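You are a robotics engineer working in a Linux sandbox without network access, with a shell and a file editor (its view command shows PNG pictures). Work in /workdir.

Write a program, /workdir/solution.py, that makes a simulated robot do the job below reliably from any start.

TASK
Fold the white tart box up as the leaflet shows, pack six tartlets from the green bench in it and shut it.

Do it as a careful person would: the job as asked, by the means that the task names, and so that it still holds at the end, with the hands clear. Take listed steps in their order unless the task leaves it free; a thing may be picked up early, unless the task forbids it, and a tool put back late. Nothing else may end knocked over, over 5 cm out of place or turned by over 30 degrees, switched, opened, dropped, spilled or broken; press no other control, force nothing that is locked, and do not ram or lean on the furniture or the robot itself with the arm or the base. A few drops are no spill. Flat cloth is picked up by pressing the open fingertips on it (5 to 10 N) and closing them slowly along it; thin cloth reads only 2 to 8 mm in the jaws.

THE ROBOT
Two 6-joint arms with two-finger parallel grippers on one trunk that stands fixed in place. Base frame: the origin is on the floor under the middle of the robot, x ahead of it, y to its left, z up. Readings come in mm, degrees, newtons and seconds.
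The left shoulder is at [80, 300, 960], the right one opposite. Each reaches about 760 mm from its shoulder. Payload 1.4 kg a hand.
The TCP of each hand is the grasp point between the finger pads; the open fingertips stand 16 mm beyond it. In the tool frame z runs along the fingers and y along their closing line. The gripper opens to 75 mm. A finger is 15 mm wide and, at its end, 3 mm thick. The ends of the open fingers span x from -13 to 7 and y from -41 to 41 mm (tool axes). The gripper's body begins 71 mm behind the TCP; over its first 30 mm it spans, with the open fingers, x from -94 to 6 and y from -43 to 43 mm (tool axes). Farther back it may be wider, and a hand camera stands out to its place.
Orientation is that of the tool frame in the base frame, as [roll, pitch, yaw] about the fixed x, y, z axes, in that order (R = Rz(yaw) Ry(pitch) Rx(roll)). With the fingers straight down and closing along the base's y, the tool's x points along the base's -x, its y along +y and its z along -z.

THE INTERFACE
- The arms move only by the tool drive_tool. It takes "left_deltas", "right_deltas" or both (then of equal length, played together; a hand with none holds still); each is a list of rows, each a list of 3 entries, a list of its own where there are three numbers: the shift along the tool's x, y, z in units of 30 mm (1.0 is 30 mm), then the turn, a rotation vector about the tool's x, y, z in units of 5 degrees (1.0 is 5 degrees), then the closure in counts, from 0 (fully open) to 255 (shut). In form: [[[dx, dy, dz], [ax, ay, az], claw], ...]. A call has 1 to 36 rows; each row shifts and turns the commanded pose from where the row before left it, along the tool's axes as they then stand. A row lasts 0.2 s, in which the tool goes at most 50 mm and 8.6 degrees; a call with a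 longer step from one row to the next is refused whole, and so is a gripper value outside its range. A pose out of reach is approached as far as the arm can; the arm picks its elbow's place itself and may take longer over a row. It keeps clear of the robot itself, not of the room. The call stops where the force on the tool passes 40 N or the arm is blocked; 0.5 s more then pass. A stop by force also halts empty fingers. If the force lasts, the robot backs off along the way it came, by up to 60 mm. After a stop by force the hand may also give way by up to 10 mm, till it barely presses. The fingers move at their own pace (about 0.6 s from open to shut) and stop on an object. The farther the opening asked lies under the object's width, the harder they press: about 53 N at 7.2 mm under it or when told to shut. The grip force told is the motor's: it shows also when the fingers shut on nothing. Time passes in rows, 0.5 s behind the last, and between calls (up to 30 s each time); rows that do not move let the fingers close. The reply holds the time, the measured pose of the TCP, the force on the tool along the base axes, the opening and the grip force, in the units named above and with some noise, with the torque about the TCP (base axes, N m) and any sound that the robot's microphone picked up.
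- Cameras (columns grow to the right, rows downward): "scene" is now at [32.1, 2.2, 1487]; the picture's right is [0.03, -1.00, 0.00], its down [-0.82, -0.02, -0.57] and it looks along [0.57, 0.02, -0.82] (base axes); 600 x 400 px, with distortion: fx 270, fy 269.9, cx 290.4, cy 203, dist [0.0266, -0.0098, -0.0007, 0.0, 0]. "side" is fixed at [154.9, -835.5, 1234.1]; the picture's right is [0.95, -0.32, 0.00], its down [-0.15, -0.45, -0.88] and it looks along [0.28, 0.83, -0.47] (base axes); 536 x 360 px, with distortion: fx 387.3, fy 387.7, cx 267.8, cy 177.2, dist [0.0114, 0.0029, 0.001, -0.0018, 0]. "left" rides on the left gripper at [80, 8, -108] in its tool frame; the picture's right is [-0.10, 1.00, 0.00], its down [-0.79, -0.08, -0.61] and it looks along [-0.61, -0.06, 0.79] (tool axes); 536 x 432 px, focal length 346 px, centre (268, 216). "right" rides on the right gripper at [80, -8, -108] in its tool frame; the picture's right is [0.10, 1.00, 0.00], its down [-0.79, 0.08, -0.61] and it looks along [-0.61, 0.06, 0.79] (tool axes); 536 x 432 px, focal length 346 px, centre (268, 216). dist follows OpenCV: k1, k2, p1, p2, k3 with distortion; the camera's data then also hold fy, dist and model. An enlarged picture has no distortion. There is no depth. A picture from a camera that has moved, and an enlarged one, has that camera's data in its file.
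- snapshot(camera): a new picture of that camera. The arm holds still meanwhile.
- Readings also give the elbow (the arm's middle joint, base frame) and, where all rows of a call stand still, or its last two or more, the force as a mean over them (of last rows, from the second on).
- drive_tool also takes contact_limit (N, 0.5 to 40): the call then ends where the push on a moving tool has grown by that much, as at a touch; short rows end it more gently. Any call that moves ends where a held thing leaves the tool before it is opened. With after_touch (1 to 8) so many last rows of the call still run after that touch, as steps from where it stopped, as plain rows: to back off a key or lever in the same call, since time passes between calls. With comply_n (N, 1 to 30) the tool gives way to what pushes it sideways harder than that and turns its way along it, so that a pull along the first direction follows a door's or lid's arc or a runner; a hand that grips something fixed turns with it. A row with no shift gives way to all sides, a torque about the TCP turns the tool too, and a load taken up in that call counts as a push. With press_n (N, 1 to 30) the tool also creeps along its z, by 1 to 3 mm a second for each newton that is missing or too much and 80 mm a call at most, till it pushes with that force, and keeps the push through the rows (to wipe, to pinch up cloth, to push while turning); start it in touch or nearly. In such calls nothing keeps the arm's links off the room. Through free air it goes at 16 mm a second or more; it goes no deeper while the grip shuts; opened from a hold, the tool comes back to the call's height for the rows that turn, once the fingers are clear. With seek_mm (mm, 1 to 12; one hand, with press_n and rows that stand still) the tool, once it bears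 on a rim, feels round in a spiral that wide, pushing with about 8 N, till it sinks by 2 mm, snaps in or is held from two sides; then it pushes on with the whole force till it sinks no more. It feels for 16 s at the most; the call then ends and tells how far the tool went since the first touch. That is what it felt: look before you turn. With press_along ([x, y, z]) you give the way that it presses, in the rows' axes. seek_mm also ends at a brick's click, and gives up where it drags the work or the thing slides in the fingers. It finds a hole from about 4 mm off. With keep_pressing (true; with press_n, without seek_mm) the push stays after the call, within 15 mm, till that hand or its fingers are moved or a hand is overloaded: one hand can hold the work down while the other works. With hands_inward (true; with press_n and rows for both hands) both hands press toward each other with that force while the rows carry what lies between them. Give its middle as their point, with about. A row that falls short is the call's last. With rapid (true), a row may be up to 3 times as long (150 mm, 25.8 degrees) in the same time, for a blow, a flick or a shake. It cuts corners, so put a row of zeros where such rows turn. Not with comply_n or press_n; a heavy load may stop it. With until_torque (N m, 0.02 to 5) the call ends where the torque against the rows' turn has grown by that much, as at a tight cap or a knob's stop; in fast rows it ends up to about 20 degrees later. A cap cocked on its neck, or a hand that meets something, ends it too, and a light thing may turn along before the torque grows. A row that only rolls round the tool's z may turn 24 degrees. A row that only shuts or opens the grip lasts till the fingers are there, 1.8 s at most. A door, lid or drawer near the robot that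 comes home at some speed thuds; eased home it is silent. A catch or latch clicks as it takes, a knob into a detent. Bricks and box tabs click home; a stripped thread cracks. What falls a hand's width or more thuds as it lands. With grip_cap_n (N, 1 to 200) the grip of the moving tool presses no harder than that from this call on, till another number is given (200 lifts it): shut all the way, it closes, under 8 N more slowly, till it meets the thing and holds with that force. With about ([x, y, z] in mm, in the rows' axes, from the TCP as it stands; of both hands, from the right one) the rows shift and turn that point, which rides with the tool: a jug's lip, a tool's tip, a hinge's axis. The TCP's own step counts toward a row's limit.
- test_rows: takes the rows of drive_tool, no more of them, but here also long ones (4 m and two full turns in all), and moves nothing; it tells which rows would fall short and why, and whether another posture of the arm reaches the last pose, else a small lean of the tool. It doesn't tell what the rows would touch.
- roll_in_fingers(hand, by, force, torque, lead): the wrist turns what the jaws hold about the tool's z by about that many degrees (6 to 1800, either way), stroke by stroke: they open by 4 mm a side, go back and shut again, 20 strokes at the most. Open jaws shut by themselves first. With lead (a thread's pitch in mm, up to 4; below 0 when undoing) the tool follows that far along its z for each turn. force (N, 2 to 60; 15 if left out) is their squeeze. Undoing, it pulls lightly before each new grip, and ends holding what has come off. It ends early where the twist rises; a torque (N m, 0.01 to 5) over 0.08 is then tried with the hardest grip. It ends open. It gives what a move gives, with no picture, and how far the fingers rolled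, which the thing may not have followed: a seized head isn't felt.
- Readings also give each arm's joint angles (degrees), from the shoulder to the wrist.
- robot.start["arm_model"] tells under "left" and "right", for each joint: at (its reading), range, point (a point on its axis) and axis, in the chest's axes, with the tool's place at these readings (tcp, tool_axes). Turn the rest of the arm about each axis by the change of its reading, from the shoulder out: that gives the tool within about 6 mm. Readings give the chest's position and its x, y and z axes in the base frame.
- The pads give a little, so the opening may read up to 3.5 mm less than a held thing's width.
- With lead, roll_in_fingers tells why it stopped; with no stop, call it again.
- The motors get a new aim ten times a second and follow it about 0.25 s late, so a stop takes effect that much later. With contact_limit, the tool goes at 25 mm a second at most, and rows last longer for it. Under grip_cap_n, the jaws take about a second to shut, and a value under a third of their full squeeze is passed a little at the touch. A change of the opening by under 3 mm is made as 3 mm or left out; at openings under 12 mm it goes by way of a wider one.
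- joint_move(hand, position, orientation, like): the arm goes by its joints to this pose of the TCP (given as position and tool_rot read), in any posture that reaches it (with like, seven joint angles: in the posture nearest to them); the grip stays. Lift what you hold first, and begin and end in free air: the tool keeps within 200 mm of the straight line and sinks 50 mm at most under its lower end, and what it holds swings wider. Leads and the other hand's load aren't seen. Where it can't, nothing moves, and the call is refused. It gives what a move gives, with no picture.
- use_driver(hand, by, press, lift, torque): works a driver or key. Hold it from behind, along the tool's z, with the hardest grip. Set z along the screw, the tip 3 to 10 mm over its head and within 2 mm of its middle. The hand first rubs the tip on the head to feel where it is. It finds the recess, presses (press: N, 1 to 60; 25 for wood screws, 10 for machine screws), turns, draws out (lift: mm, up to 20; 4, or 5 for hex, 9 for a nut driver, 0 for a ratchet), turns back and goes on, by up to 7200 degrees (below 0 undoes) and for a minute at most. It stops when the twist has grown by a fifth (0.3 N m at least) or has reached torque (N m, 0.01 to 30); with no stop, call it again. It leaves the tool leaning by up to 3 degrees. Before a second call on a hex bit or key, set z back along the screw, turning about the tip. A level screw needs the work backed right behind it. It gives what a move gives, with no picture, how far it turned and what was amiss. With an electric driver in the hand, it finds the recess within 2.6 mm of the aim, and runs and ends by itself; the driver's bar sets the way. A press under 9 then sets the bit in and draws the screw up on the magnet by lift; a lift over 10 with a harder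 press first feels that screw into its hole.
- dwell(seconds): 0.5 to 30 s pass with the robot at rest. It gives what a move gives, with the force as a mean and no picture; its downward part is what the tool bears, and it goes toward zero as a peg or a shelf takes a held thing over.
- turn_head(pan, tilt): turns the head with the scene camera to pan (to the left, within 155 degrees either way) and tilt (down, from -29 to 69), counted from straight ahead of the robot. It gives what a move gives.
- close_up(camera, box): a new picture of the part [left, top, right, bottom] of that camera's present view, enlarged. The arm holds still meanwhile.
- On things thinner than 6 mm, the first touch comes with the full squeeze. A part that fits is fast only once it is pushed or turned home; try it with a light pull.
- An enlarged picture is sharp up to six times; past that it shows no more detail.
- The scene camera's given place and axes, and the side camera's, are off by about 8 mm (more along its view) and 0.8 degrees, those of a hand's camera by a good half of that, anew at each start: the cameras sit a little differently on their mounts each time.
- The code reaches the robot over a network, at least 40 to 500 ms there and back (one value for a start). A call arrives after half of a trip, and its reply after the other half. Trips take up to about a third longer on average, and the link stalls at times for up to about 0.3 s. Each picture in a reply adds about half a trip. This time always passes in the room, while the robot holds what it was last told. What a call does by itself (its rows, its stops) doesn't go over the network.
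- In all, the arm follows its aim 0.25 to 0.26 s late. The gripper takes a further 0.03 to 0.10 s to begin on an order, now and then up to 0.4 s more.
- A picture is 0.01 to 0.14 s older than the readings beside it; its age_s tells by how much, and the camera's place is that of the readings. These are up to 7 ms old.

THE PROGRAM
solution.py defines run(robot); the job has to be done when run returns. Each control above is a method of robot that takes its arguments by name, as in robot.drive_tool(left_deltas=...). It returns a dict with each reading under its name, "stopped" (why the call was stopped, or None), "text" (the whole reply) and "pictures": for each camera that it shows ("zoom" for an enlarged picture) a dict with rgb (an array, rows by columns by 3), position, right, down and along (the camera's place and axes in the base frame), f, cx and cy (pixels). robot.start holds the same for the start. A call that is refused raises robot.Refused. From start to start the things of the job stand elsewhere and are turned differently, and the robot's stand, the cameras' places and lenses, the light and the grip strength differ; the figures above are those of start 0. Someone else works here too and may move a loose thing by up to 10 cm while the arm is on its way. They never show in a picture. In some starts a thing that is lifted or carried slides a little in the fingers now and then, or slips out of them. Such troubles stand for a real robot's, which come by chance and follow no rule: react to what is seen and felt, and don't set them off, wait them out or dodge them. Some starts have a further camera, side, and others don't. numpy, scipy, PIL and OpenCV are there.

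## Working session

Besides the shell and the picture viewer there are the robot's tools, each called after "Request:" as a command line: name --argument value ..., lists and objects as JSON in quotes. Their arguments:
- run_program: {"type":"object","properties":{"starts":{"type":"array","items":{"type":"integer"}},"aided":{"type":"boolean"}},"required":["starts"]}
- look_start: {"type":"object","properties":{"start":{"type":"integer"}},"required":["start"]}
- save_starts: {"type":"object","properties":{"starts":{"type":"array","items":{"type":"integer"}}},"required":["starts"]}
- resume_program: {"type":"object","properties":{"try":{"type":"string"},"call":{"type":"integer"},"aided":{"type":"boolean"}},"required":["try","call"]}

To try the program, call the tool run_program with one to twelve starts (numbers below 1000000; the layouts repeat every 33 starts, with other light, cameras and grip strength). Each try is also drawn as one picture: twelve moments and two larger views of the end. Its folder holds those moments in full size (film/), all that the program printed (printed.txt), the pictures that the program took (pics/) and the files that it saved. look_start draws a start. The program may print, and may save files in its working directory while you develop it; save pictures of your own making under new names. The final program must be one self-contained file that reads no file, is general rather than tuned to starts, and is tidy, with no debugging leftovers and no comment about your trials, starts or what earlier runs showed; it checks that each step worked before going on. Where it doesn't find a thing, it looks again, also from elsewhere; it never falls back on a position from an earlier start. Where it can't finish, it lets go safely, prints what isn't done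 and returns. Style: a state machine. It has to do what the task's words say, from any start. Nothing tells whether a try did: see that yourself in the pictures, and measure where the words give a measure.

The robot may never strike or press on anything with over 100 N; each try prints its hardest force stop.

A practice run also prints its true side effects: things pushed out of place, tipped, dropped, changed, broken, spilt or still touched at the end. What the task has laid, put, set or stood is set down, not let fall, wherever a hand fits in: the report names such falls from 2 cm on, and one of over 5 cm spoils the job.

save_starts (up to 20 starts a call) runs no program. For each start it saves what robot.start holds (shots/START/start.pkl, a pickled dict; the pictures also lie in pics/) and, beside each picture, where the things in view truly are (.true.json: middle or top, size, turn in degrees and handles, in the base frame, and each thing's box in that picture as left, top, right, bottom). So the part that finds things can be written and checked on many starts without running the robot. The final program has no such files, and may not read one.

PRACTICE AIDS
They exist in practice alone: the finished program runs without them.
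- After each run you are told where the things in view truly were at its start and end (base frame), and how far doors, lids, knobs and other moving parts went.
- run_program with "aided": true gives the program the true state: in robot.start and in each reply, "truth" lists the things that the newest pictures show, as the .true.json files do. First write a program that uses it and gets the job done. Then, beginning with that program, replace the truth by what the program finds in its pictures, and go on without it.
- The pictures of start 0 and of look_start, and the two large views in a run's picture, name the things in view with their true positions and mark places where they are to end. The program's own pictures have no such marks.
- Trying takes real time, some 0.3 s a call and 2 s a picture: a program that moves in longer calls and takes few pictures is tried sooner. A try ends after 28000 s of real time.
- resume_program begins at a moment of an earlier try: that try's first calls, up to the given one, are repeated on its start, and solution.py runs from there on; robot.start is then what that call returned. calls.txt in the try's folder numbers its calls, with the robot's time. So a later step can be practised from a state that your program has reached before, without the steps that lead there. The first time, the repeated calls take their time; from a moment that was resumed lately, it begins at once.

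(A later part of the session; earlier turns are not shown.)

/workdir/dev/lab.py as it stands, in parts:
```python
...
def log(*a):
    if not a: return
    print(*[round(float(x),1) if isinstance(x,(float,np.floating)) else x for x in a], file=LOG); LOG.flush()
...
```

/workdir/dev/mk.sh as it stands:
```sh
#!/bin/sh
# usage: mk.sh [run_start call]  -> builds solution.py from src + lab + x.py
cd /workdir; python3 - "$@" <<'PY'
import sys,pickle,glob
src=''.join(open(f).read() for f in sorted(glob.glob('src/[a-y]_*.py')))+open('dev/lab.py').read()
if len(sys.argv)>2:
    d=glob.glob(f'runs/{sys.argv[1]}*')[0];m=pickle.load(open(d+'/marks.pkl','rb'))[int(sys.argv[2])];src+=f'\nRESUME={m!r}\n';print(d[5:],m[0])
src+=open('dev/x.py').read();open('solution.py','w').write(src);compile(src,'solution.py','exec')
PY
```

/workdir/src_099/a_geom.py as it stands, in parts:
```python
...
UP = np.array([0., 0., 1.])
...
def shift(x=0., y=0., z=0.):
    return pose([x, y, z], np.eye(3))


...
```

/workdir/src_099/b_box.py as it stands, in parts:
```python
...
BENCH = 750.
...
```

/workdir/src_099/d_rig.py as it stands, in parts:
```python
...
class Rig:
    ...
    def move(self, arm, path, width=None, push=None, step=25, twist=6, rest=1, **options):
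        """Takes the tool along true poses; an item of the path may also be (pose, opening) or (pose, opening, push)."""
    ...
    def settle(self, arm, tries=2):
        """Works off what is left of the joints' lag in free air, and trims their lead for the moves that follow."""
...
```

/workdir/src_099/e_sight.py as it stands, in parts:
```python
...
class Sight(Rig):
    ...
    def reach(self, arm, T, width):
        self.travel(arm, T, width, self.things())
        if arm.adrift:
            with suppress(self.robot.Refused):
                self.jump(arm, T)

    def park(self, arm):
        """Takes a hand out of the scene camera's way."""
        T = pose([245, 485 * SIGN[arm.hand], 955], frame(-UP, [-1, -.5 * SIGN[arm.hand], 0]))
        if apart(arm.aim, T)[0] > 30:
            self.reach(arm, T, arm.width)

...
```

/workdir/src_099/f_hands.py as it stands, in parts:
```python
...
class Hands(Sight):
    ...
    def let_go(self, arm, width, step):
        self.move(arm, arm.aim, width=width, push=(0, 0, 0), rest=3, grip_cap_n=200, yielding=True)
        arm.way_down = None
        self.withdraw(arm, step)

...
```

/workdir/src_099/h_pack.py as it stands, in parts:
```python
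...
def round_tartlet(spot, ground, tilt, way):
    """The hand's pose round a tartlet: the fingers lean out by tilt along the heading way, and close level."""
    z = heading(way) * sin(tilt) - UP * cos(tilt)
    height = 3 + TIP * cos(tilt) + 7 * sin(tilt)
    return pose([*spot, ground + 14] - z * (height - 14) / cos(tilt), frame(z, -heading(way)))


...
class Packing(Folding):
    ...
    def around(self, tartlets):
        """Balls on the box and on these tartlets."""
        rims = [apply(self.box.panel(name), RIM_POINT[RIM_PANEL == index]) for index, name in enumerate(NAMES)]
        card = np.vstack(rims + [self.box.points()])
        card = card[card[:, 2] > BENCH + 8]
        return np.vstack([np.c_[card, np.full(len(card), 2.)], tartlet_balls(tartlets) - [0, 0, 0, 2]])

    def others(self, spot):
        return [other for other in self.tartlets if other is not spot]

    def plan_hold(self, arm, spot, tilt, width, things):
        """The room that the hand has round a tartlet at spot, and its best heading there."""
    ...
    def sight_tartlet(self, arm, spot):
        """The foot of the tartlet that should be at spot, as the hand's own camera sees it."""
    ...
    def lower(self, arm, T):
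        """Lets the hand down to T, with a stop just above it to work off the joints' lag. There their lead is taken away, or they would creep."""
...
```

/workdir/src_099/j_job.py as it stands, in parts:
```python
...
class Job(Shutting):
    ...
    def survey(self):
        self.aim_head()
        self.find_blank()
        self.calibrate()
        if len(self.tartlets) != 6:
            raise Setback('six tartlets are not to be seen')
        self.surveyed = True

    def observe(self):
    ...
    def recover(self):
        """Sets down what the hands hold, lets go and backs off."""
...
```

```bash
cd /workdir; cat src/e_sight.py; cat dev/f.sh; ls runs | tail -30; grep -h "picked" runs/099_*/log.txt | sed 's/.* w /w /' | sort | uniq -c | sort -k3n | awk '{printf "%s/%s(%s) ", $3,$5,$1}'
```

```text
# ------------------------------------------------------------------ finding things

FILLING_HEIGHT = 15.
TARTLET = np.array([(r * cos(a), r * sin(a), z) for r, z in ((19.2, 0), (23.7, 16)) for a in range(0, 360, 6)])
HEAD_VIEWS = [(-5, 58), (6, 54), (-16, 61)]
FLAT = np.r_[60, 60, 60, 8, 8, 8, np.full(len(NAMES) - 1, .01)]
# How far, in mm and degrees, the robot may be from its drawings: the scene camera, and an arm's joints, foot and camera.
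SCENE_SPREAD = np.array([6, 6, 9, .6, .6, .6])
ARM_SPREAD = np.array([1, 1, 1, 2.5, 2.5, 2.5, 5, 5, 5, .5, .5, .5, 4, 4, 4, .5, .5, .5])
TRUNK_SAG = np.array([0, 0, 0, 0, -.8, 0])
FINGER_OUTLINE = np.array([(-26.5, 0, -10), (-6, 0, TIP), (5.7, 0, TIP), (5.7, 2.7, TIP), (6.7, 6.5, -10)])


def small_move(step):
    return nudged(np.eye(4), step)


def mounting(hand, step):
    return nudged(shift(*arm_base(hand)), step + TRUNK_SAG) @ shift(*-arm_base(hand))


def in_hand_view(uv):
    """Which pixels of a hand's camera the shut fingers leave free."""
    u, v = uv[..., 0], uv[..., 1]
    return (u > 0) & (u < 536) & (v > 0) & (v < 335) & (np.abs(u - 268) > np.minimum((v - 148) * .74, 130))


def fingertips_in(view, width):
    """The middle of the open fingertips in the camera's frame, or None. The view's camera is given in the tool's frame."""
    marks = []
    for side in 1, -1:
        outline = (FINGER_OUTLINE + [0, width / 2, 0]) * [1, side, 1]
        for a, b, count in zip(outline, outline[1:], (7, 4, 2, 9)):
            marks += [(a + (i + .5) / count * (b - a), side * unit(b - a)) for i in range(count)]
    points, along = map(np.array, zip(*marks))
    way = (view.project(points + along) - view.project(points))[:, ::-1] * [-1, 1]
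    way /= np.linalg.norm(way, axis=1)[:, None]
    across, steps = np.arange(-15, 15, .6), np.arange(-2.5, 2.6, .25)
    moves = np.stack(np.meshgrid(across, across, np.arange(-12, 13, 2.)), -1).reshape(-1, 3) @ view.camera[:3, :3].T
    fall = np.maximum(-(sample(view.slope, view.project(points + moves[:, None])) * way).sum(2), 0)
    move = moves[(fall / (fall + .04)).mean(1).argmax()]
    for _ in range(3):
        uv = view.project(points + move)
        contrast = view.contrast(dict(uv=uv, way=way, darkening=np.ones(len(uv))), steps)
        peak = np.maximum(contrast - .8 * contrast.max(1)[:, None], 0)
        miss = peak @ steps / (peak.sum(1) + 1e-6)
        trust = np.clip(contrast.max(1) - .3, 0, .3) / (1 + miss ** 2)
        slopes = ((view.project(points + move + np.eye(3)[:, None]) - uv) * way).sum(2).T
        move = move + np.linalg.lstsq(slopes * trust[:, None], miss * trust, rcond=None)[0]
    return apply(invert(view.camera), move + [0, 0, TIP]) if contrast.max(1).mean() > .47 else None


def green_level(greenness, seen):
    """The greenness that parts the bench from all else."""
    return np.percentile(greenness[seen], 93) - .11


def blank_in(view):
    """The flat blank, roughly, from its outline against the bench."""
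    greenness, _, light, seen = view.plan(PLAN_X, PLAN_Y, BENCH)
    green = greenness > green_level(greenness, seen)
    white = ~green & (light > np.median(light[green & seen]) - .1)
    image = np.pad(np.where(white, 1, -1) * seen, 60).astype(np.float32)
    found = []
    for yaw in range(0, 360, 3):
        inside = np.zeros((181, 181), np.uint8)
        for outline in OUTLINES.values():
            cv2.fillPoly(inside, [np.round((outline @ turn(UP, yaw).T)[:, 1::-1] / CELL + 90).astype(np.int32)], 1)
        band = cv2.dilate(inside, np.ones((9, 9))) - inside
        template = (inside / inside.sum() - band / band.sum()).astype(np.float32)
        _, score, _, (j, i) = cv2.minMaxLoc(cv2.matchTemplate(image, template, cv2.TM_CCORR))
        found.append((score, PLAN_X[0] + (i + 30) * CELL, PLAN_Y[0] + (j + 30) * CELL, yaw))
    return Box(lying(*max(found)[1:]))


def tartlet_fit(view, foot, sink=.01):
    """Draws a tartlet onto the outline of its crust. Gives the middle of its foot, whose height may be off by sink."""
    crust, start = view.colour[..., 0] - view.colour[..., 2], foot
    ways, spread = np.array([heading(a)[:2] for a in range(0, 360, 10)]), np.array([20, 20, sink])
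    for reach in np.array([8, 5, 3, 2]) * view.f / np.linalg.norm(foot - view.camera[:3, 3]):
        points = foot + TARTLET[(view.project(foot + TARTLET) @ ways.T).argmax(0)]
        uv, steps = view.project(points), np.arange(-reach - 2, reach + 2.1, .5)
        spots = uv[:, None] + ways[:, None] * steps[:, None]
        profile = sample(crust, spots)
        fall = np.maximum(profile[:, :-6] - profile[:, 6:], 0) * (profile[:, 6:] < np.percentile(profile, 25) + .35)
        fall *= sample(view.open, spots)[:, 3:-3] * (fall > .6 * fall.max(1)[:, None])
        miss = fall @ steps[3:-3] / (fall.sum(1) + 1e-6)
        slopes = ((view.project(points + np.eye(3)[:, None]) - uv) * ways).sum(2).T
        step = np.zeros(3)
        for softness in reach, reach / 2, reach / 3:
            weights = np.clip(fall.max(1) - .1, 0, .3) / (1 + ((miss - slopes @ step) / softness) ** 2)
            step = np.linalg.solve(slopes.T * weights @ slopes + np.diag(spread ** -2.), slopes.T * weights @ miss + (start - foot) / spread ** 2)
        foot = foot + step
    return foot


def tartlets_in(view, xs, ys, ground=BENCH):
    """The middles (x, y) of the tartlets over a grid, found by their red fruit."""
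    cell = xs[1] - xs[0]
    _, redness, _, seen = view.plan(xs, ys, ground + FILLING_HEIGHT)
    red = (seen & (redness > np.percentile(redness[seen], 20) + .57)).astype(np.float32)
    i, j = np.indices((2 * round(34 / cell) + 1,) * 2) - round(34 / cell)
    inner, outer = np.hypot(i, j) * cell < 19, (np.hypot(i, j) * cell > 28) & (np.hypot(i, j) * cell < 34)
    score = cv2.filter2D(red, -1, inner / inner.sum() - outer / outer.sum(), borderType=cv2.BORDER_CONSTANT)
    spots = []
    while score.max() > .25:
        i, j = np.unravel_index(score.argmax(), score.shape)
        spots.append(tartlet_fit(view, np.array([xs[i], ys[j], ground]))[:2])
        cv2.circle(score, (int(j), int(i)), round(34 / cell), 0, -1)
    return spots


def tartlet_balls(spots, ground=BENCH):
    ring = [(0, 0, 9, 11)] + [(14.5 * cos(a), 14.5 * sin(a), 9, 11) for a in range(0, 360, 45)]
    return np.array([np.add([*spot, ground, 0], ball) for spot in spots for ball in ring]).reshape(-1, 4)


class Sight(Rig):
    """Keeps track of the box (self.box), the tartlets and the bench."""

    def __init__(self, robot):
        super().__init__(robot)
        self.eyes = {hand: invert(read_pose(robot.start, hand)) @ camera_pose(robot.start['pictures'][hand]) for hand in SIGN}
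        self.tips_seen = {hand: fingertips_in(View(robot.start['pictures'][hand], self.eyes[hand]), robot.start[hand + '_grip_width'])
                          for hand in SIGN}
        self.eye_errors = dict.fromkeys(('scene', *SIGN), np.eye(4))
        self.box = self.before = self.head = None
        self.unsure, self.tartlets, self.awkward = (), [], []
        self.head_turns = self.mishaps = 0

    def things(self):
        card = np.vstack([box.points() for box in (self.box, self.before) if box] + [[0, 0, BENCH]])
        return np.vstack([np.c_[card, np.full(len(card), 2.)], tartlet_balls(self.tartlets)])

    def reach(self, arm, T, width):
        self.travel(arm, T, width, self.things())
        if arm.adrift:
            with suppress(self.robot.Refused):
                self.jump(arm, T)

    def park(self, arm):
        """Takes a hand out of the scene camera's way."""
        T = pose([245, 485 * SIGN[arm.hand], 955], frame(-UP, [-1, -.5 * SIGN[arm.hand], 0]))
        if apart(arm.aim, T)[0] > 30:
            self.reach(arm, T, arm.width)

    def enlarge(self, points, margin):
        """A close-up by the scene camera of these points and what is round them."""
        uv = self.head.project(np.vstack([points + [x, y, 0] for x in (-margin, margin) for y in (-margin, margin)]))
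        box = np.r_[np.maximum(uv.min(0), 0), np.minimum(uv.max(0), self.head.size)]
        picture = self.robot.close_up(camera='scene', box=box.tolist())['pictures']['zoom']
        view = View(picture, camera_pose(picture) @ self.eye_errors['scene'])
        for arm in self.left, self.right:
            view.hide(arm.balls(arm.pose, arm.opening))
        return view

    def overview(self):
        return self.enlarge(np.array([[x, y, BENCH] for x in (240, 780) for y in (-650, 400)]), 20)

    def flat_fit(self, view, box, reach, turns):
        """The flat blank as a camera sees it, how doubtful that is, and how well it agrees."""
        _, box = max((view.shifted(box.moved(box.place @ spin(UP, yaw)), reach) for yaw in turns), key=lambda found: found[0])
        box, doubt = view.fit(box, box, FLAT, (12, 8, 6, 4, 3, 2, 2))
        agreed, shown = view.agreement(box)
        return box, doubt[:6, :6], agreed / (shown + 10)

    def aim_head(self):
        """Turns the head to the next of its views of the bench."""
        pan, tilt = HEAD_VIEWS[self.head_turns % len(HEAD_VIEWS)]
        self.head_turns += 1
        self.take(self.robot.turn_head(pan=pan, tilt=tilt))
        picture = self.robot.snapshot(camera='scene')['pictures']['scene']
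        self.head = Lens(picture, camera_pose(picture))

    def find_blank(self):
        rough = blank_in(self.overview())
        view = self.enlarge(rough.points(), 35)
        box, doubt, agreement = self.flat_fit(view, rough, 24, (-3, 0, 3))
        log('blank', rough.place[:2, 3], bearing(rough.place[:, 0]), offset(rough.place, box.place), agreement * 100)
        if agreement < .3:
            raise Setback('the flat box is not to be seen')
        self.box = Box(levelled(box.place))
        self.sightings = [('scene', view.camera @ invert(self.eye_errors['scene']), view.camera, box.place, doubt)]
        self.adjust()
        self.chart_bench()

    def adjust(self):
        """Finds the blank's place and the errors of the cameras and the arms that best explain all that they have seen."""
        start, spread = self.box.place, np.r_[100, 100, 30, SCENE_SPREAD, ARM_SPREAD, ARM_SPREAD]

        def unpack(x):
            return nudged(start, np.r_[x[:2], 0, 0, 0, x[2]]), small_move(x[3:9]), {'left': x[9:27], 'right': x[27:]}

        def misses(x):
            place, scene, arms = unpack(x)
            rows = []
            for (name, read, assumed, seen, _), scale in zip(self.sightings, scales):
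                camera = read @ scene if name == 'scene' else (
                    mounting(name, arms[name][6:12]) @ forward(name, read + arms[name][:6]) @ self.eyes[name] @ small_move(arms[name][12:]))
                miss = scale @ offset(seen, assumed @ invert(camera) @ place)
                rows.append(miss / (1 + miss @ miss / 40) ** .4)
            for hand, tips in self.tips_seen.items():
                if tips is not None:
                    rows.append((apply(invert(self.eyes[hand] @ small_move(arms[hand][12:])), [0, 0, TIP]) - tips) / (.6, .6, 1.3))
            return np.concatenate(rows + [x / spread])

        play = np.diag([.8, .8, .8, .15, .15, .15]) ** 2
        scales = [np.linalg.inv(np.linalg.cholesky(doubt + play / (25 if name == 'scene' else 1))) for name, *_, doubt in self.sightings]
        result = least_squares(misses, np.zeros(len(spread)), x_scale=spread, ftol=1e-4)
        place, self.eye_errors['scene'], arms = unpack(result.x)
        self.box = Box(place)
        for arm in self.left, self.right:
            errors = arms[arm.hand]
            arm.offsets, arm.mount, self.eye_errors[arm.hand] = errors[:6], mounting(arm.hand, errors[6:12]), small_move(errors[12:])
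        self.result = result

    def chart_bench(self):
        """Maps the green bench: its free top, its near edge, and the fence that the leaflet and the wall make behind it."""
        view = self.overview()
        greenness, _, _, seen = view.plan(PLAN_X, PLAN_Y, BENCH)
        green = cv2.medianBlur((seen & (greenness > green_level(greenness, seen))).astype(np.uint8), 3)
        top = green.copy()
        for outline in OUTLINES.values():
            cells = np.round((apply(self.box.place, outline)[:, 1::-1] - [PLAN_Y[0], PLAN_X[0]]) / CELL).astype(np.int32)
            cv2.polylines(cv2.fillPoly(top, [cells], 1), [cells], True, 1, 3)
        spots = tartlets_in(view, np.arange(180, 800, 2.), np.arange(-400, 500, 2.))
        for x, y in spots:
            cv2.circle(top, [round((y - PLAN_Y[0]) / CELL), round((x - PLAN_X[0]) / CELL)], round(42 / CELL), 1, -1)
        _, parts = cv2.connectedComponents(cv2.morphologyEx(top, cv2.MORPH_CLOSE, np.ones((3, 3))))
        top = parts == parts[tuple(np.round((self.box.place[:2, 3] - [PLAN_X[0], PLAN_Y[0]]) / CELL).astype(int))]
        columns = top.sum(0) * CELL > 150
        self.edge = np.median(PLAN_X[top.argmax(0)][columns]) + 8
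        self.bench = top & (PLAN_X > self.edge)[:, None]
        backs = np.where(columns & (PLAN_Y > -600), PLAN_X[len(PLAN_X) - 1 - top[::-1].argmax(0)], PLAN_X[-1])
        self.left.fence = self.right.fence = minimum_filter1d(median_filter(backs, 15), 9)
        self.find_tartlets()

    def on_bench(self, spot, margin):
        i, j = np.round((spot - [PLAN_X[0], PLAN_Y[0]]) / CELL).astype(int)
        cells = round(margin / CELL)
        return min(i, j) >= cells and self.bench[i - cells:i + cells + 1, j - cells:j + cells + 1].all()

    def find_tartlets(self):
        xs, ys = np.arange(self.edge - 20, 800, 1.5), np.arange(-350, PLAN_Y[self.bench.any(0)].max(), 1.5)
        view = self.enlarge(np.array([[x, y, BENCH] for x in xs[[0, -1]] for y in ys[[0, -1]]]), 10)
        self.tartlets = [spot for spot in tartlets_in(view, xs, ys, BENCH + 1) if self.on_bench(spot, 0)]

    def hand_view(self, arm):
        """A picture by a hand's camera, and the joints' readings that go with it."""
        picture = self.robot.snapshot(camera=arm.hand)['pictures'][arm.hand]
        q = inverse(arm.hand, camera_pose(picture) @ invert(self.eyes[arm.hand]))
        return View(picture, arm.place(q) @ self.eyes[arm.hand] @ self.eye_errors[arm.hand]), q

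    def viewpoints(self, arm, count):
        """Poses, as unlike each other as may be, from which a hand's camera sees much of the flat blank."""
        dice, eye, other = np.random.default_rng(self.head_turns), self.eyes[arm.hand], self.other(arm)
        lens, rim = Lens(self.robot.start['pictures'][arm.hand], eye), apply(self.box.place, RIM_POINT[RIM_JOINED < 0][::4])
        found = []
        for _ in range(6000):
            R = from_rotvec([*dice.normal(0, 30, 2), 0]) @ frame(-UP, heading(dice.uniform(0, 360)))
            target = apply(self.box.place, [dice.uniform(-60, 60), dice.uniform(-120, 220), 0])
            T = pose(target - R @ (eye[:3, 3] + dice.uniform(240, 420) * unit([-.45, 0, .89])), R)
            if T[2, 3] > BENCH + 70 and (R @ eye[:3, 2])[2] < -.6 and in_hand_view(lens.project(apply(invert(T), rim))).mean() > .5:
                if arm.room(T, 0, other) > 8 and arm.solve(T)[1] > -25 and arm.solve(T)[2] < 145:
                    found.append(arm.solve(T))
        chosen = found[:1]
        while len(chosen) < min(count, len(found)):
            chosen.append(found[cdist(found, chosen, w=[2, 2, 1, 1, 1, .4], metric='euclidean').min(1).argmax()])
        return [arm.place(q) for q in sorted(chosen, key=lambda q: q[5])]

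    def calibrate(self):
        """Lets each hand look at the blank from many sides, to learn where the hand truly is."""
        for arm in self.right, self.left:
            good = 0
            for T in self.viewpoints(arm, 11):
                try:
                    self.reach(arm, T, 0)
                except Setback:
                    continue
                self.take(self.robot.dwell(seconds=.6))
                view, q = self.hand_view(arm)
                view.open *= in_hand_view(np.stack(np.meshgrid(*map(np.arange, view.size)), -1))
                box, doubt, agreement = self.flat_fit(view, self.box, 20 if good > 2 else 56, (-2, 0, 2) if good > 2 else range(-6, 7, 2))
                if agreement > .3:
                    good += 1
                    self.sightings.append((arm.hand, q, view.camera, box.place, doubt))
                    if good < 5:
                        self.adjust()
            self.park(arm)
            if good < 6:
                raise Setback(f'the {arm.hand} camera did not see the box often enough')
        self.adjust()
        box, _, agreement = self.flat_fit(self.enlarge(self.box.points(), 35), self.box, 24, (0,))
        if agreement < .3 or apart(self.box.place, box.place)[0] > 4:
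            raise Setback('the box was moved while the hands looked at it')
        self.chart_bench()

    def expect(self, box, *unsure):
        """Notes what the box should be like after the coming move, and which of its angles are then to be measured."""
        self.before, self.box, self.unsure = self.before or self.box, box, tuple(dict.fromkeys(self.unsure + unsure))

    def match(self, view, guess, reach, turns, spans, lifted=False):
        """Fits the box to a view, starting this far round a guess; spans tells between which angles its creases are sought."""
        spread = np.r_[15, 15, (10, 5, 5) if lifted else (.7, .15, .15), 4, [12 if name in spans else 2 for name in NAMES[1:]]]
        _, box = max((view.shifted(guess.moved(guess.place @ spin(UP, yaw)), reach) for yaw in turns), key=lambda found: found[0])
        for ranges in (8, 6, 4), (5, 4, 3, 2, 2):
            for name, (least, most) in spans.items():
                angles = np.arange(max(least, -12), most, 2.5)
                trials = [box.bent({name: angle}) for angle in angles]
                if name == 'lid' and 'back wall' in spans:
                    slope = sum(max(trials, key=lambda trial: view.agreement(trial)[0]).angles[part] for part in LID[:2])
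                    trials += [box.bent({'lid': angle, 'back wall': slope - angle}) for angle in angles if abs(slope - angle - 48) < 50]
                box = max(trials, key=lambda trial: view.agreement(trial)[0] - abs(trial.angles[name] - guess.angles[name]) / 60)
            settled = guess.bent({name: box.angles[name] for name in spans})
            box, _ = view.fit(box, settled.moved(guess.place if lifted else levelled(box.place)), spread, ranges)
        return (*view.agreement(box), box if lifted else box.moved(levelled(box.place)))

    def look(self, lifted=False):
        """Finds the box and its angles anew: first as it should be, then otherwise folded, then farther off."""
        def search(guesses, reach, turns, spans):
            view = self.enlarge(np.vstack([box.points() for box in guesses]), max(reach, 28) + 10)
            agreed, shown, box = max((self.match(view, guess, reach, turns, spans, lifted) for guess in guesses), key=lambda found: found[0])
            self.report(view, box, agreed, shown, lifted)
            return agreed / (shown + 10), box

        def between(names, below, above):
            return {name: (min(box.angles[name] for box in states) - below, max(box.angles[name] for box in states) + above) for name in names}

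        states = [box for box in (self.box, self.before) if box]
        usual, wide = between(self.unsure, 15, 22), between(LID if self.clicks > 1 else FRONT, 45, 45)
        found = [search(states, 28, (-4, 0, 4), usual)]
        if found[0][0] < .28:
            agreement, box = search(states, 4, (0,), {**usual, **wide})
            found.append((agreement - .02, box))
        for reach, turns in (132, range(-40, 41, 4)), (280, range(-70, 71, 5)):
            if max(agreement for agreement, _ in found) < .24:
                place = search(states, reach, turns, usual)[1].place
                found.append(search([state.moved(place) for state in states], 28, (-4, 0, 4), {**usual, **wide}))
        agreement, box = max(found, key=lambda item: item[0])
        if agreement < .19:
            raise Setback('the box cannot be made out')
        self.box, self.before, self.unsure = box, None, ()

    def confirm(self):
        """Makes sure, with a hand about to touch it, that the box still is where it was seen."""
        view = self.enlarge(self.box.points(), 38)
        near, far = (self.match(view, self.box, reach, (0,), {}) for reach in (4, 28))
        agreed, shown, box = far if far[0] > 1.15 * near[0] else near
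        self.report(view, box, agreed, shown, 'confirm')
        distance, angle = apart(self.box.place, box.place)
        if shown > 40 and (agreed < .15 * shown or distance > 7 or angle > 4):
            raise Setback('the box is not where it was')
#!/bin/sh
# f.sh run_start from-regex to-regex [grep -v]
cd /workdir; sed 's/  */ /g; s/\[ /[/g; s/ \]/]/g; s/\.\([] ]\)/\1/g; s/ t0//; s/tips //' runs/$1/log.txt | awk -v a="$2" -v b="$3" '$0~a{p=1} p{print} p&&$0~b{exit}' | grep -v -E "^ conf|!! right hand would|!! left hand would${4:+|$4}" | cut -c1-${W:-160}
097_start0
097_start1
097_start14
097_start15
097_start16
097_start17
097_start18
097_start19
097_start2
097_start6
097_start7
097_start8
098_start0
098_start1
098_start2
098_start6
098_start7
098_start8
099_start0
099_start1
099_start11
099_start14
099_start15
099_start16
099_start17
099_start18
099_start19
099_start2
099_start7
099_start8
40.8/3.0(1) 41.0/3.6(1) 41.1/2.8(1) 41.2/1.3(1) 41.2/3.5(1) 41.3/3.6(2) 41.4/3.8(1) 41.5/3.5(1) 41.5/3.4(2) 41.6/3.5(1) 41.6/3.9(1) 41.6/4.1(1) 41.7/3.1(1) 41.7/3.5(1) 41.7/4.0(1) 41.8/3.3(1) 41.8/3.6(1) 41.8/3.9(1) 41.8/4.1(1) 41.8/4.6(1) 41.8/3.1(3) 41.9/1.1(1) 41.9/3.2(1) 41.9/3.4(1) 41.9/3.6(1) 42.0/3.6(1) 42.1/3.0(1) 42.1/3.4(1) 42.1/3.9(1) 42.2/2.4(1) 42.2/2.7(1) 42.2/2.9(1) 42.2/3.0(1) 42.2/3.1(1) 42.2/3.2(1) 42.2/3.9(1) 42.2/2.0(2) 42.4/2.5(1) 42.4/3.3(1) 42.4/4.0(1) 42.6/2.5(1) 42.7/2.0(1) 42.7/2.2(1) 42.7/2.5(1) 42.8/2.9(1) 42.9/2.0(1) 42.9/2.3(1) 42.9/2.4(1) 42.9/2.5(1) 42.9/2.6(1) 42.9/3.0(1) 43.0/2.1(1) 43.2/2.2(1) 43.2/2.9(1) 43.2/1.8(2) 43.2/2.0(2) 43.4/3.0(1) 43.5/0.9(1) 43.5/1.6(1) 43.5/1.8(1) 43.5/2.0(1) 43.5/2.2(1) 43.5/2.5(1) 43.5/1.7(2) 43.6/2.0(1) 43.6/2.4(1) 43.6/2.5(1) 43.6/2.6(1) 43.6/1.9(2) 43.6/2.2(2) 43.7/1.7(1) 43.7/2.3(1) 43.7/2.4(1) 43.7/3.3(1) 43.7/2.1(2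) 43.8/1.6(1) 43.8/1.9(1) 43.8/2.1(1) 43.8/2.3(1) 43.9/1.2(1) 43.9/1.9(1) 44.0/2.2(1) 44.0/2.3(1) 44.2/1.5(1) 44.4/1.8(1) 44.9/1.8(1) 45.1/0.7(1) 45.2/1.2(1) 45.6/1.7(1) 45.8/1.3(1) 46.1/1.2(1) 
```

```bash
cd /workdir; grep -n -E "GRIP|grip_cap_n=TART" src_09[056]/h_pack.py; for s in 14 19; do grep -B3 -A6 -E "w 41.[29] g 1.[13]" runs/099_start$s/log.txt | cut -c1-200; done; ls runs/099_start14; tail -5 runs/099_start14/calls.txt
```

```text
src_090/h_pack.py:4:TARTLET_GRIP = 1.7
src_090/h_pack.py:128:        self.move(arm, arm.aim, width=0, rest=11, grip_cap_n=TARTLET_GRIP)
src_095/h_pack.py:4:TARTLET_GRIP = 1.7
src_095/h_pack.py:150:        self.move(arm, arm.aim, width=0, rest=11, grip_cap_n=TARTLET_GRIP)
src_096/h_pack.py:4:TARTLET_GRIP = 1.7
src_096/h_pack.py:153:        self.move(arm, arm.aim, width=0, rest=11, grip_cap_n=TARTLET_GRIP)
transfer left 24 [476.5 135.1] -21.6 [ 400.1 -118.4] 9.1
 sight [4.2 3.5 1. ]
  !! stopped in row 7 (left hand): the held thing left the tool; the commanded pose is now the measured one
   > picked tart-tcp [ 1.5  1.2 -9.8] in box [ -64. -288.   10.] tilt 0.0 err [-0.8 -0.7 -1.7] w 41.2 g 1.3
 conf697 0.33 [ 399. -144.] 177 e [-0. -0. -0.] 
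 load [ 9.1 -3.5 16.5] [-5.8 -5.5  0. ]
   > set tart-tcp [ 3.6  2.5 -9.3] in box [ -3. -30.  15.] tilt 0.0 err [-0.3 -2.2  1.8] w 41.2 g 1.3
   > left tart-tcp [  3.4  -0.9 -62.6] in box [ -3. -30.  13.] tilt 0.0 err [-0.1  1.2 -8.9] w 55.1 g 0.1
 look710 0.35 [ 399. -144.] 177 e [-1. -0. -0.] 
transfer left 24 [560.1  83.9] -43.4 [246. -24.] -70.1
 sight [5.5 1.1 1.6]
   > picked tart-tcp [ -0.9   1.6 -10.6] in box [-152. -240.   10.] tilt 0.0 err [ 0.4 -0.8 -1.5] w 42.9 g 3.0
 conf728 0.34 [ 398. -144.] 177 e [-1.  0. -0.] 
transfer right 0 [388.   12.3] 43.6 [ 441.1 -179. ] -22.4
 sight [-0.2  2.   1.6]
  !! stopped in row 9 (right hand): the held thing left the tool; the commanded pose is now the measured one
   > picked tart-tcp [ 5.5 -3.8 -9.7] in box [  57. -156.   10.] tilt 0.0 err [-2.6  0.6 -1. ] w 41.9 g 1.1
 conf874 0.39 [ 440. -148.] 177 e [-1. -3.  1.] 
 load [-3.5  1.5 18. ] [ 2.3  2.3 -0. ]
   > set tart-tcp [ 5.   1.3 -8.1] in box [-4. 35. 14.] tilt 1.0 err [-0.1 -0.7  0.4] w 41.9 g 0.7
   > left tart-tcp [ -2.7  -4.1 -69.8] in box [-4. 35. 12.] tilt 0.0 err [ 7.7  4.7 -1.9] w 54.8 g 0.1
 look887 0.39 [ 440. -148.] 177 e [-1. -2.  1.] 
transfer left 0 [477.1 243.2] -7.8 [386.  12.] -21.5
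calls.txt
film
film.png
log.txt
looks.pkl
marks.pkl
pics
printed.txt
settle.txt
solution.py
823 1446.0 s drive_tool
824 1446.2 s test_rows
825 1450.6 s drive_tool
826 1450.7 s close_up
827 1454.2 s close_up
```

```bash
cd /workdir; for r in 096 097 098; do f=$(ls -d runs/${r}_* | head -1); echo $f; grep -n -E "GRIP_WIDTH|grip_cap_n=TART" $f/solution.py | cut -c1-170; grep -h "picked" runs/${r}_*/log.txt | sed 's/.* w /w /' | sort -k2n | awk '{printf "%s/%s ", $2,$4}'; echo; grep -h -B1 "picked" runs/${r}_*/log.txt | grep -c "held thing"; grep -l -i "broken" runs/${r}_*/printed.txt; done
```

```text
runs/096_start10
1883:        self.move(arm, arm.aim, width=0, rest=11, grip_cap_n=TARTLET_GRIP)
25.9/0.0 38.1/4.7 38.2/11.8 38.9/16.1 39.2/12.7 40.2/2.5 40.8/3.3 41.1/3.5 41.2/3.9 41.3/3.5 41.3/5.0 41.4/2.3 41.4/3.0 41.4/3.1 41.4/3.2 41.4/3.8 41.4/4.3 41.6/2.6 41.6/3.1 41.6/3.1 41.6/3.8 41.8/2.8 41.8/3.2 41.8/3.3 41.8/4.4 41.8/4.5 41.9/4.3 42.0/2.2 42.0/2.9 42.0/3.4 42.2/2.6 42.2/3.7 42.3/2.4 42.4/2.2 42.4/3.1 42.4/3.4 42.5/2.3 42.5/2.4 42.6/2.1 42.6/3.1 42.7/1.8 42.7/2.1 42.7/2.3 42.7/2.4 42.7/2.6 42.7/2.6 42.8/1.7 42.8/3.3 42.9/1.2 42.9/1.8 42.9/2.0 42.9/2.1 42.9/2.3 42.9/2.4 43.0/2.1 43.0/3.3 43.2/1.8 43.2/1.9 43.2/2.2 43.2/2.4 43.2/2.6 43.3/1.4 43.3/1.6 43.3/1.9 43.3/2.2 43.3/2.4 43.3/2.5 43.4/1.9 43.4/2.1 43.4/3.1 43.5/2.5 43.6/2.0 43.6/2.3 43.6/2.8 43.7/1.8 43.8/2.0 43.9/1.6 44.4/1.0 46.0/2.2 46.4/1.5 46.5/2.1 47.2/1.3 
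0
runs/097_start0
1738:BENCH_WIDTH, TRAY_WIDTH, HOLD_WIDTH, GRIP_WIDTH = 68., 55., 47., 42.3
1890:        self.move(arm, [(arm.aim, width) for width in (53, 49.5, 46, GRIP_WIDTH)], rest=6, grip_cap_n=TARTLET_GRIP)
41.1/1.2 42.6/2.1 42.6/2.3 42.6/2.5 42.6/2.6 42.6/2.7 42.6/2.7 42.6/2.9 42.6/3.2 42.8/3.1 42.9/2.6 
0
runs/098_start0
1738:BENCH_WIDTH, TRAY_WIDTH, HOLD_WIDTH, GRIP_WIDTH = 68., 55., 47., 42.3
1890:        self.move(arm, [(arm.aim, width) for width in (53, 49.5, 46, GRIP_WIDTH)], rest=6, grip_cap_n=TARTLET_GRIP)

0
```

```bash
cd /workdir; cp dev/x.py dev/x_normal.py; cat > dev/x.py <<'EOF'
class X(Lab,Job):
    def main(s):
        s.survey(); s.observe()
        dice=np.random.default_rng(1)
        methods=['B1','B2','C','B3','B2','B1']
        for spot in list(s.tartlets):
            things=s.around(s.others(spot)); plans=[]
            for arm in s.left,s.right:
                for tilt in (0,8,16,24,31,38,43):
                    room,way=s.plan_hold(arm,spot,tilt,68,things)
                    if room>2: plans.append((min(room,6)-tilt/30,len(plans),arm,tilt,way))
            if not plans: continue
            _,_,arm,tilt,way=max(plans); m=methods.pop(0)
            try:
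                s.reach(arm,shift(z=42)@round_tartlet(spot,BENCH,tilt,way),68); s.settle(arm)
                foot=s.sight_tartlet(arm,spot); T=round_tartlet(foot[:2],foot[2],tilt,way); s.lower(arm,T)
                out=[]
                for i in range(36):
                    P=T@shift(y=dice.uniform(-2.5,2.5)); w0=(55,68)[i%2]
                    s.move(arm,P,width=w0,rest=2,grip_cap_n=200,yielding=True)
                    if m=='B1': s.move(arm,arm.aim,width=43,rest=4,yielding=True)
                    if m=='B2': s.move(arm,[(arm.aim,w) for w in (51,51,47,47,43)],rest=3,yielding=True)
                    if m=='B3':
                        s.move(arm,arm.aim,width=47,rest=2,yielding=True); s.move(arm,arm.aim,width=42.5,rest=2,yielding=True)
                    if m=='C': s.move(arm,arm.aim,width=44,rest=9,grip_cap_n=1.7,yielding=True)
                    out.append(f'{arm.opening:.1f}/{arm.squeeze:.1f}')
                log(m,arm.hand,tilt,spot,' '.join(out))
                s.let_go(arm,60,62*UP); s.park(arm)
            except Setback as e:
                log('setback',e); s.recover(); s.park(arm)
EOF
sh dev/mk.sh
```

```text
(no output)
```

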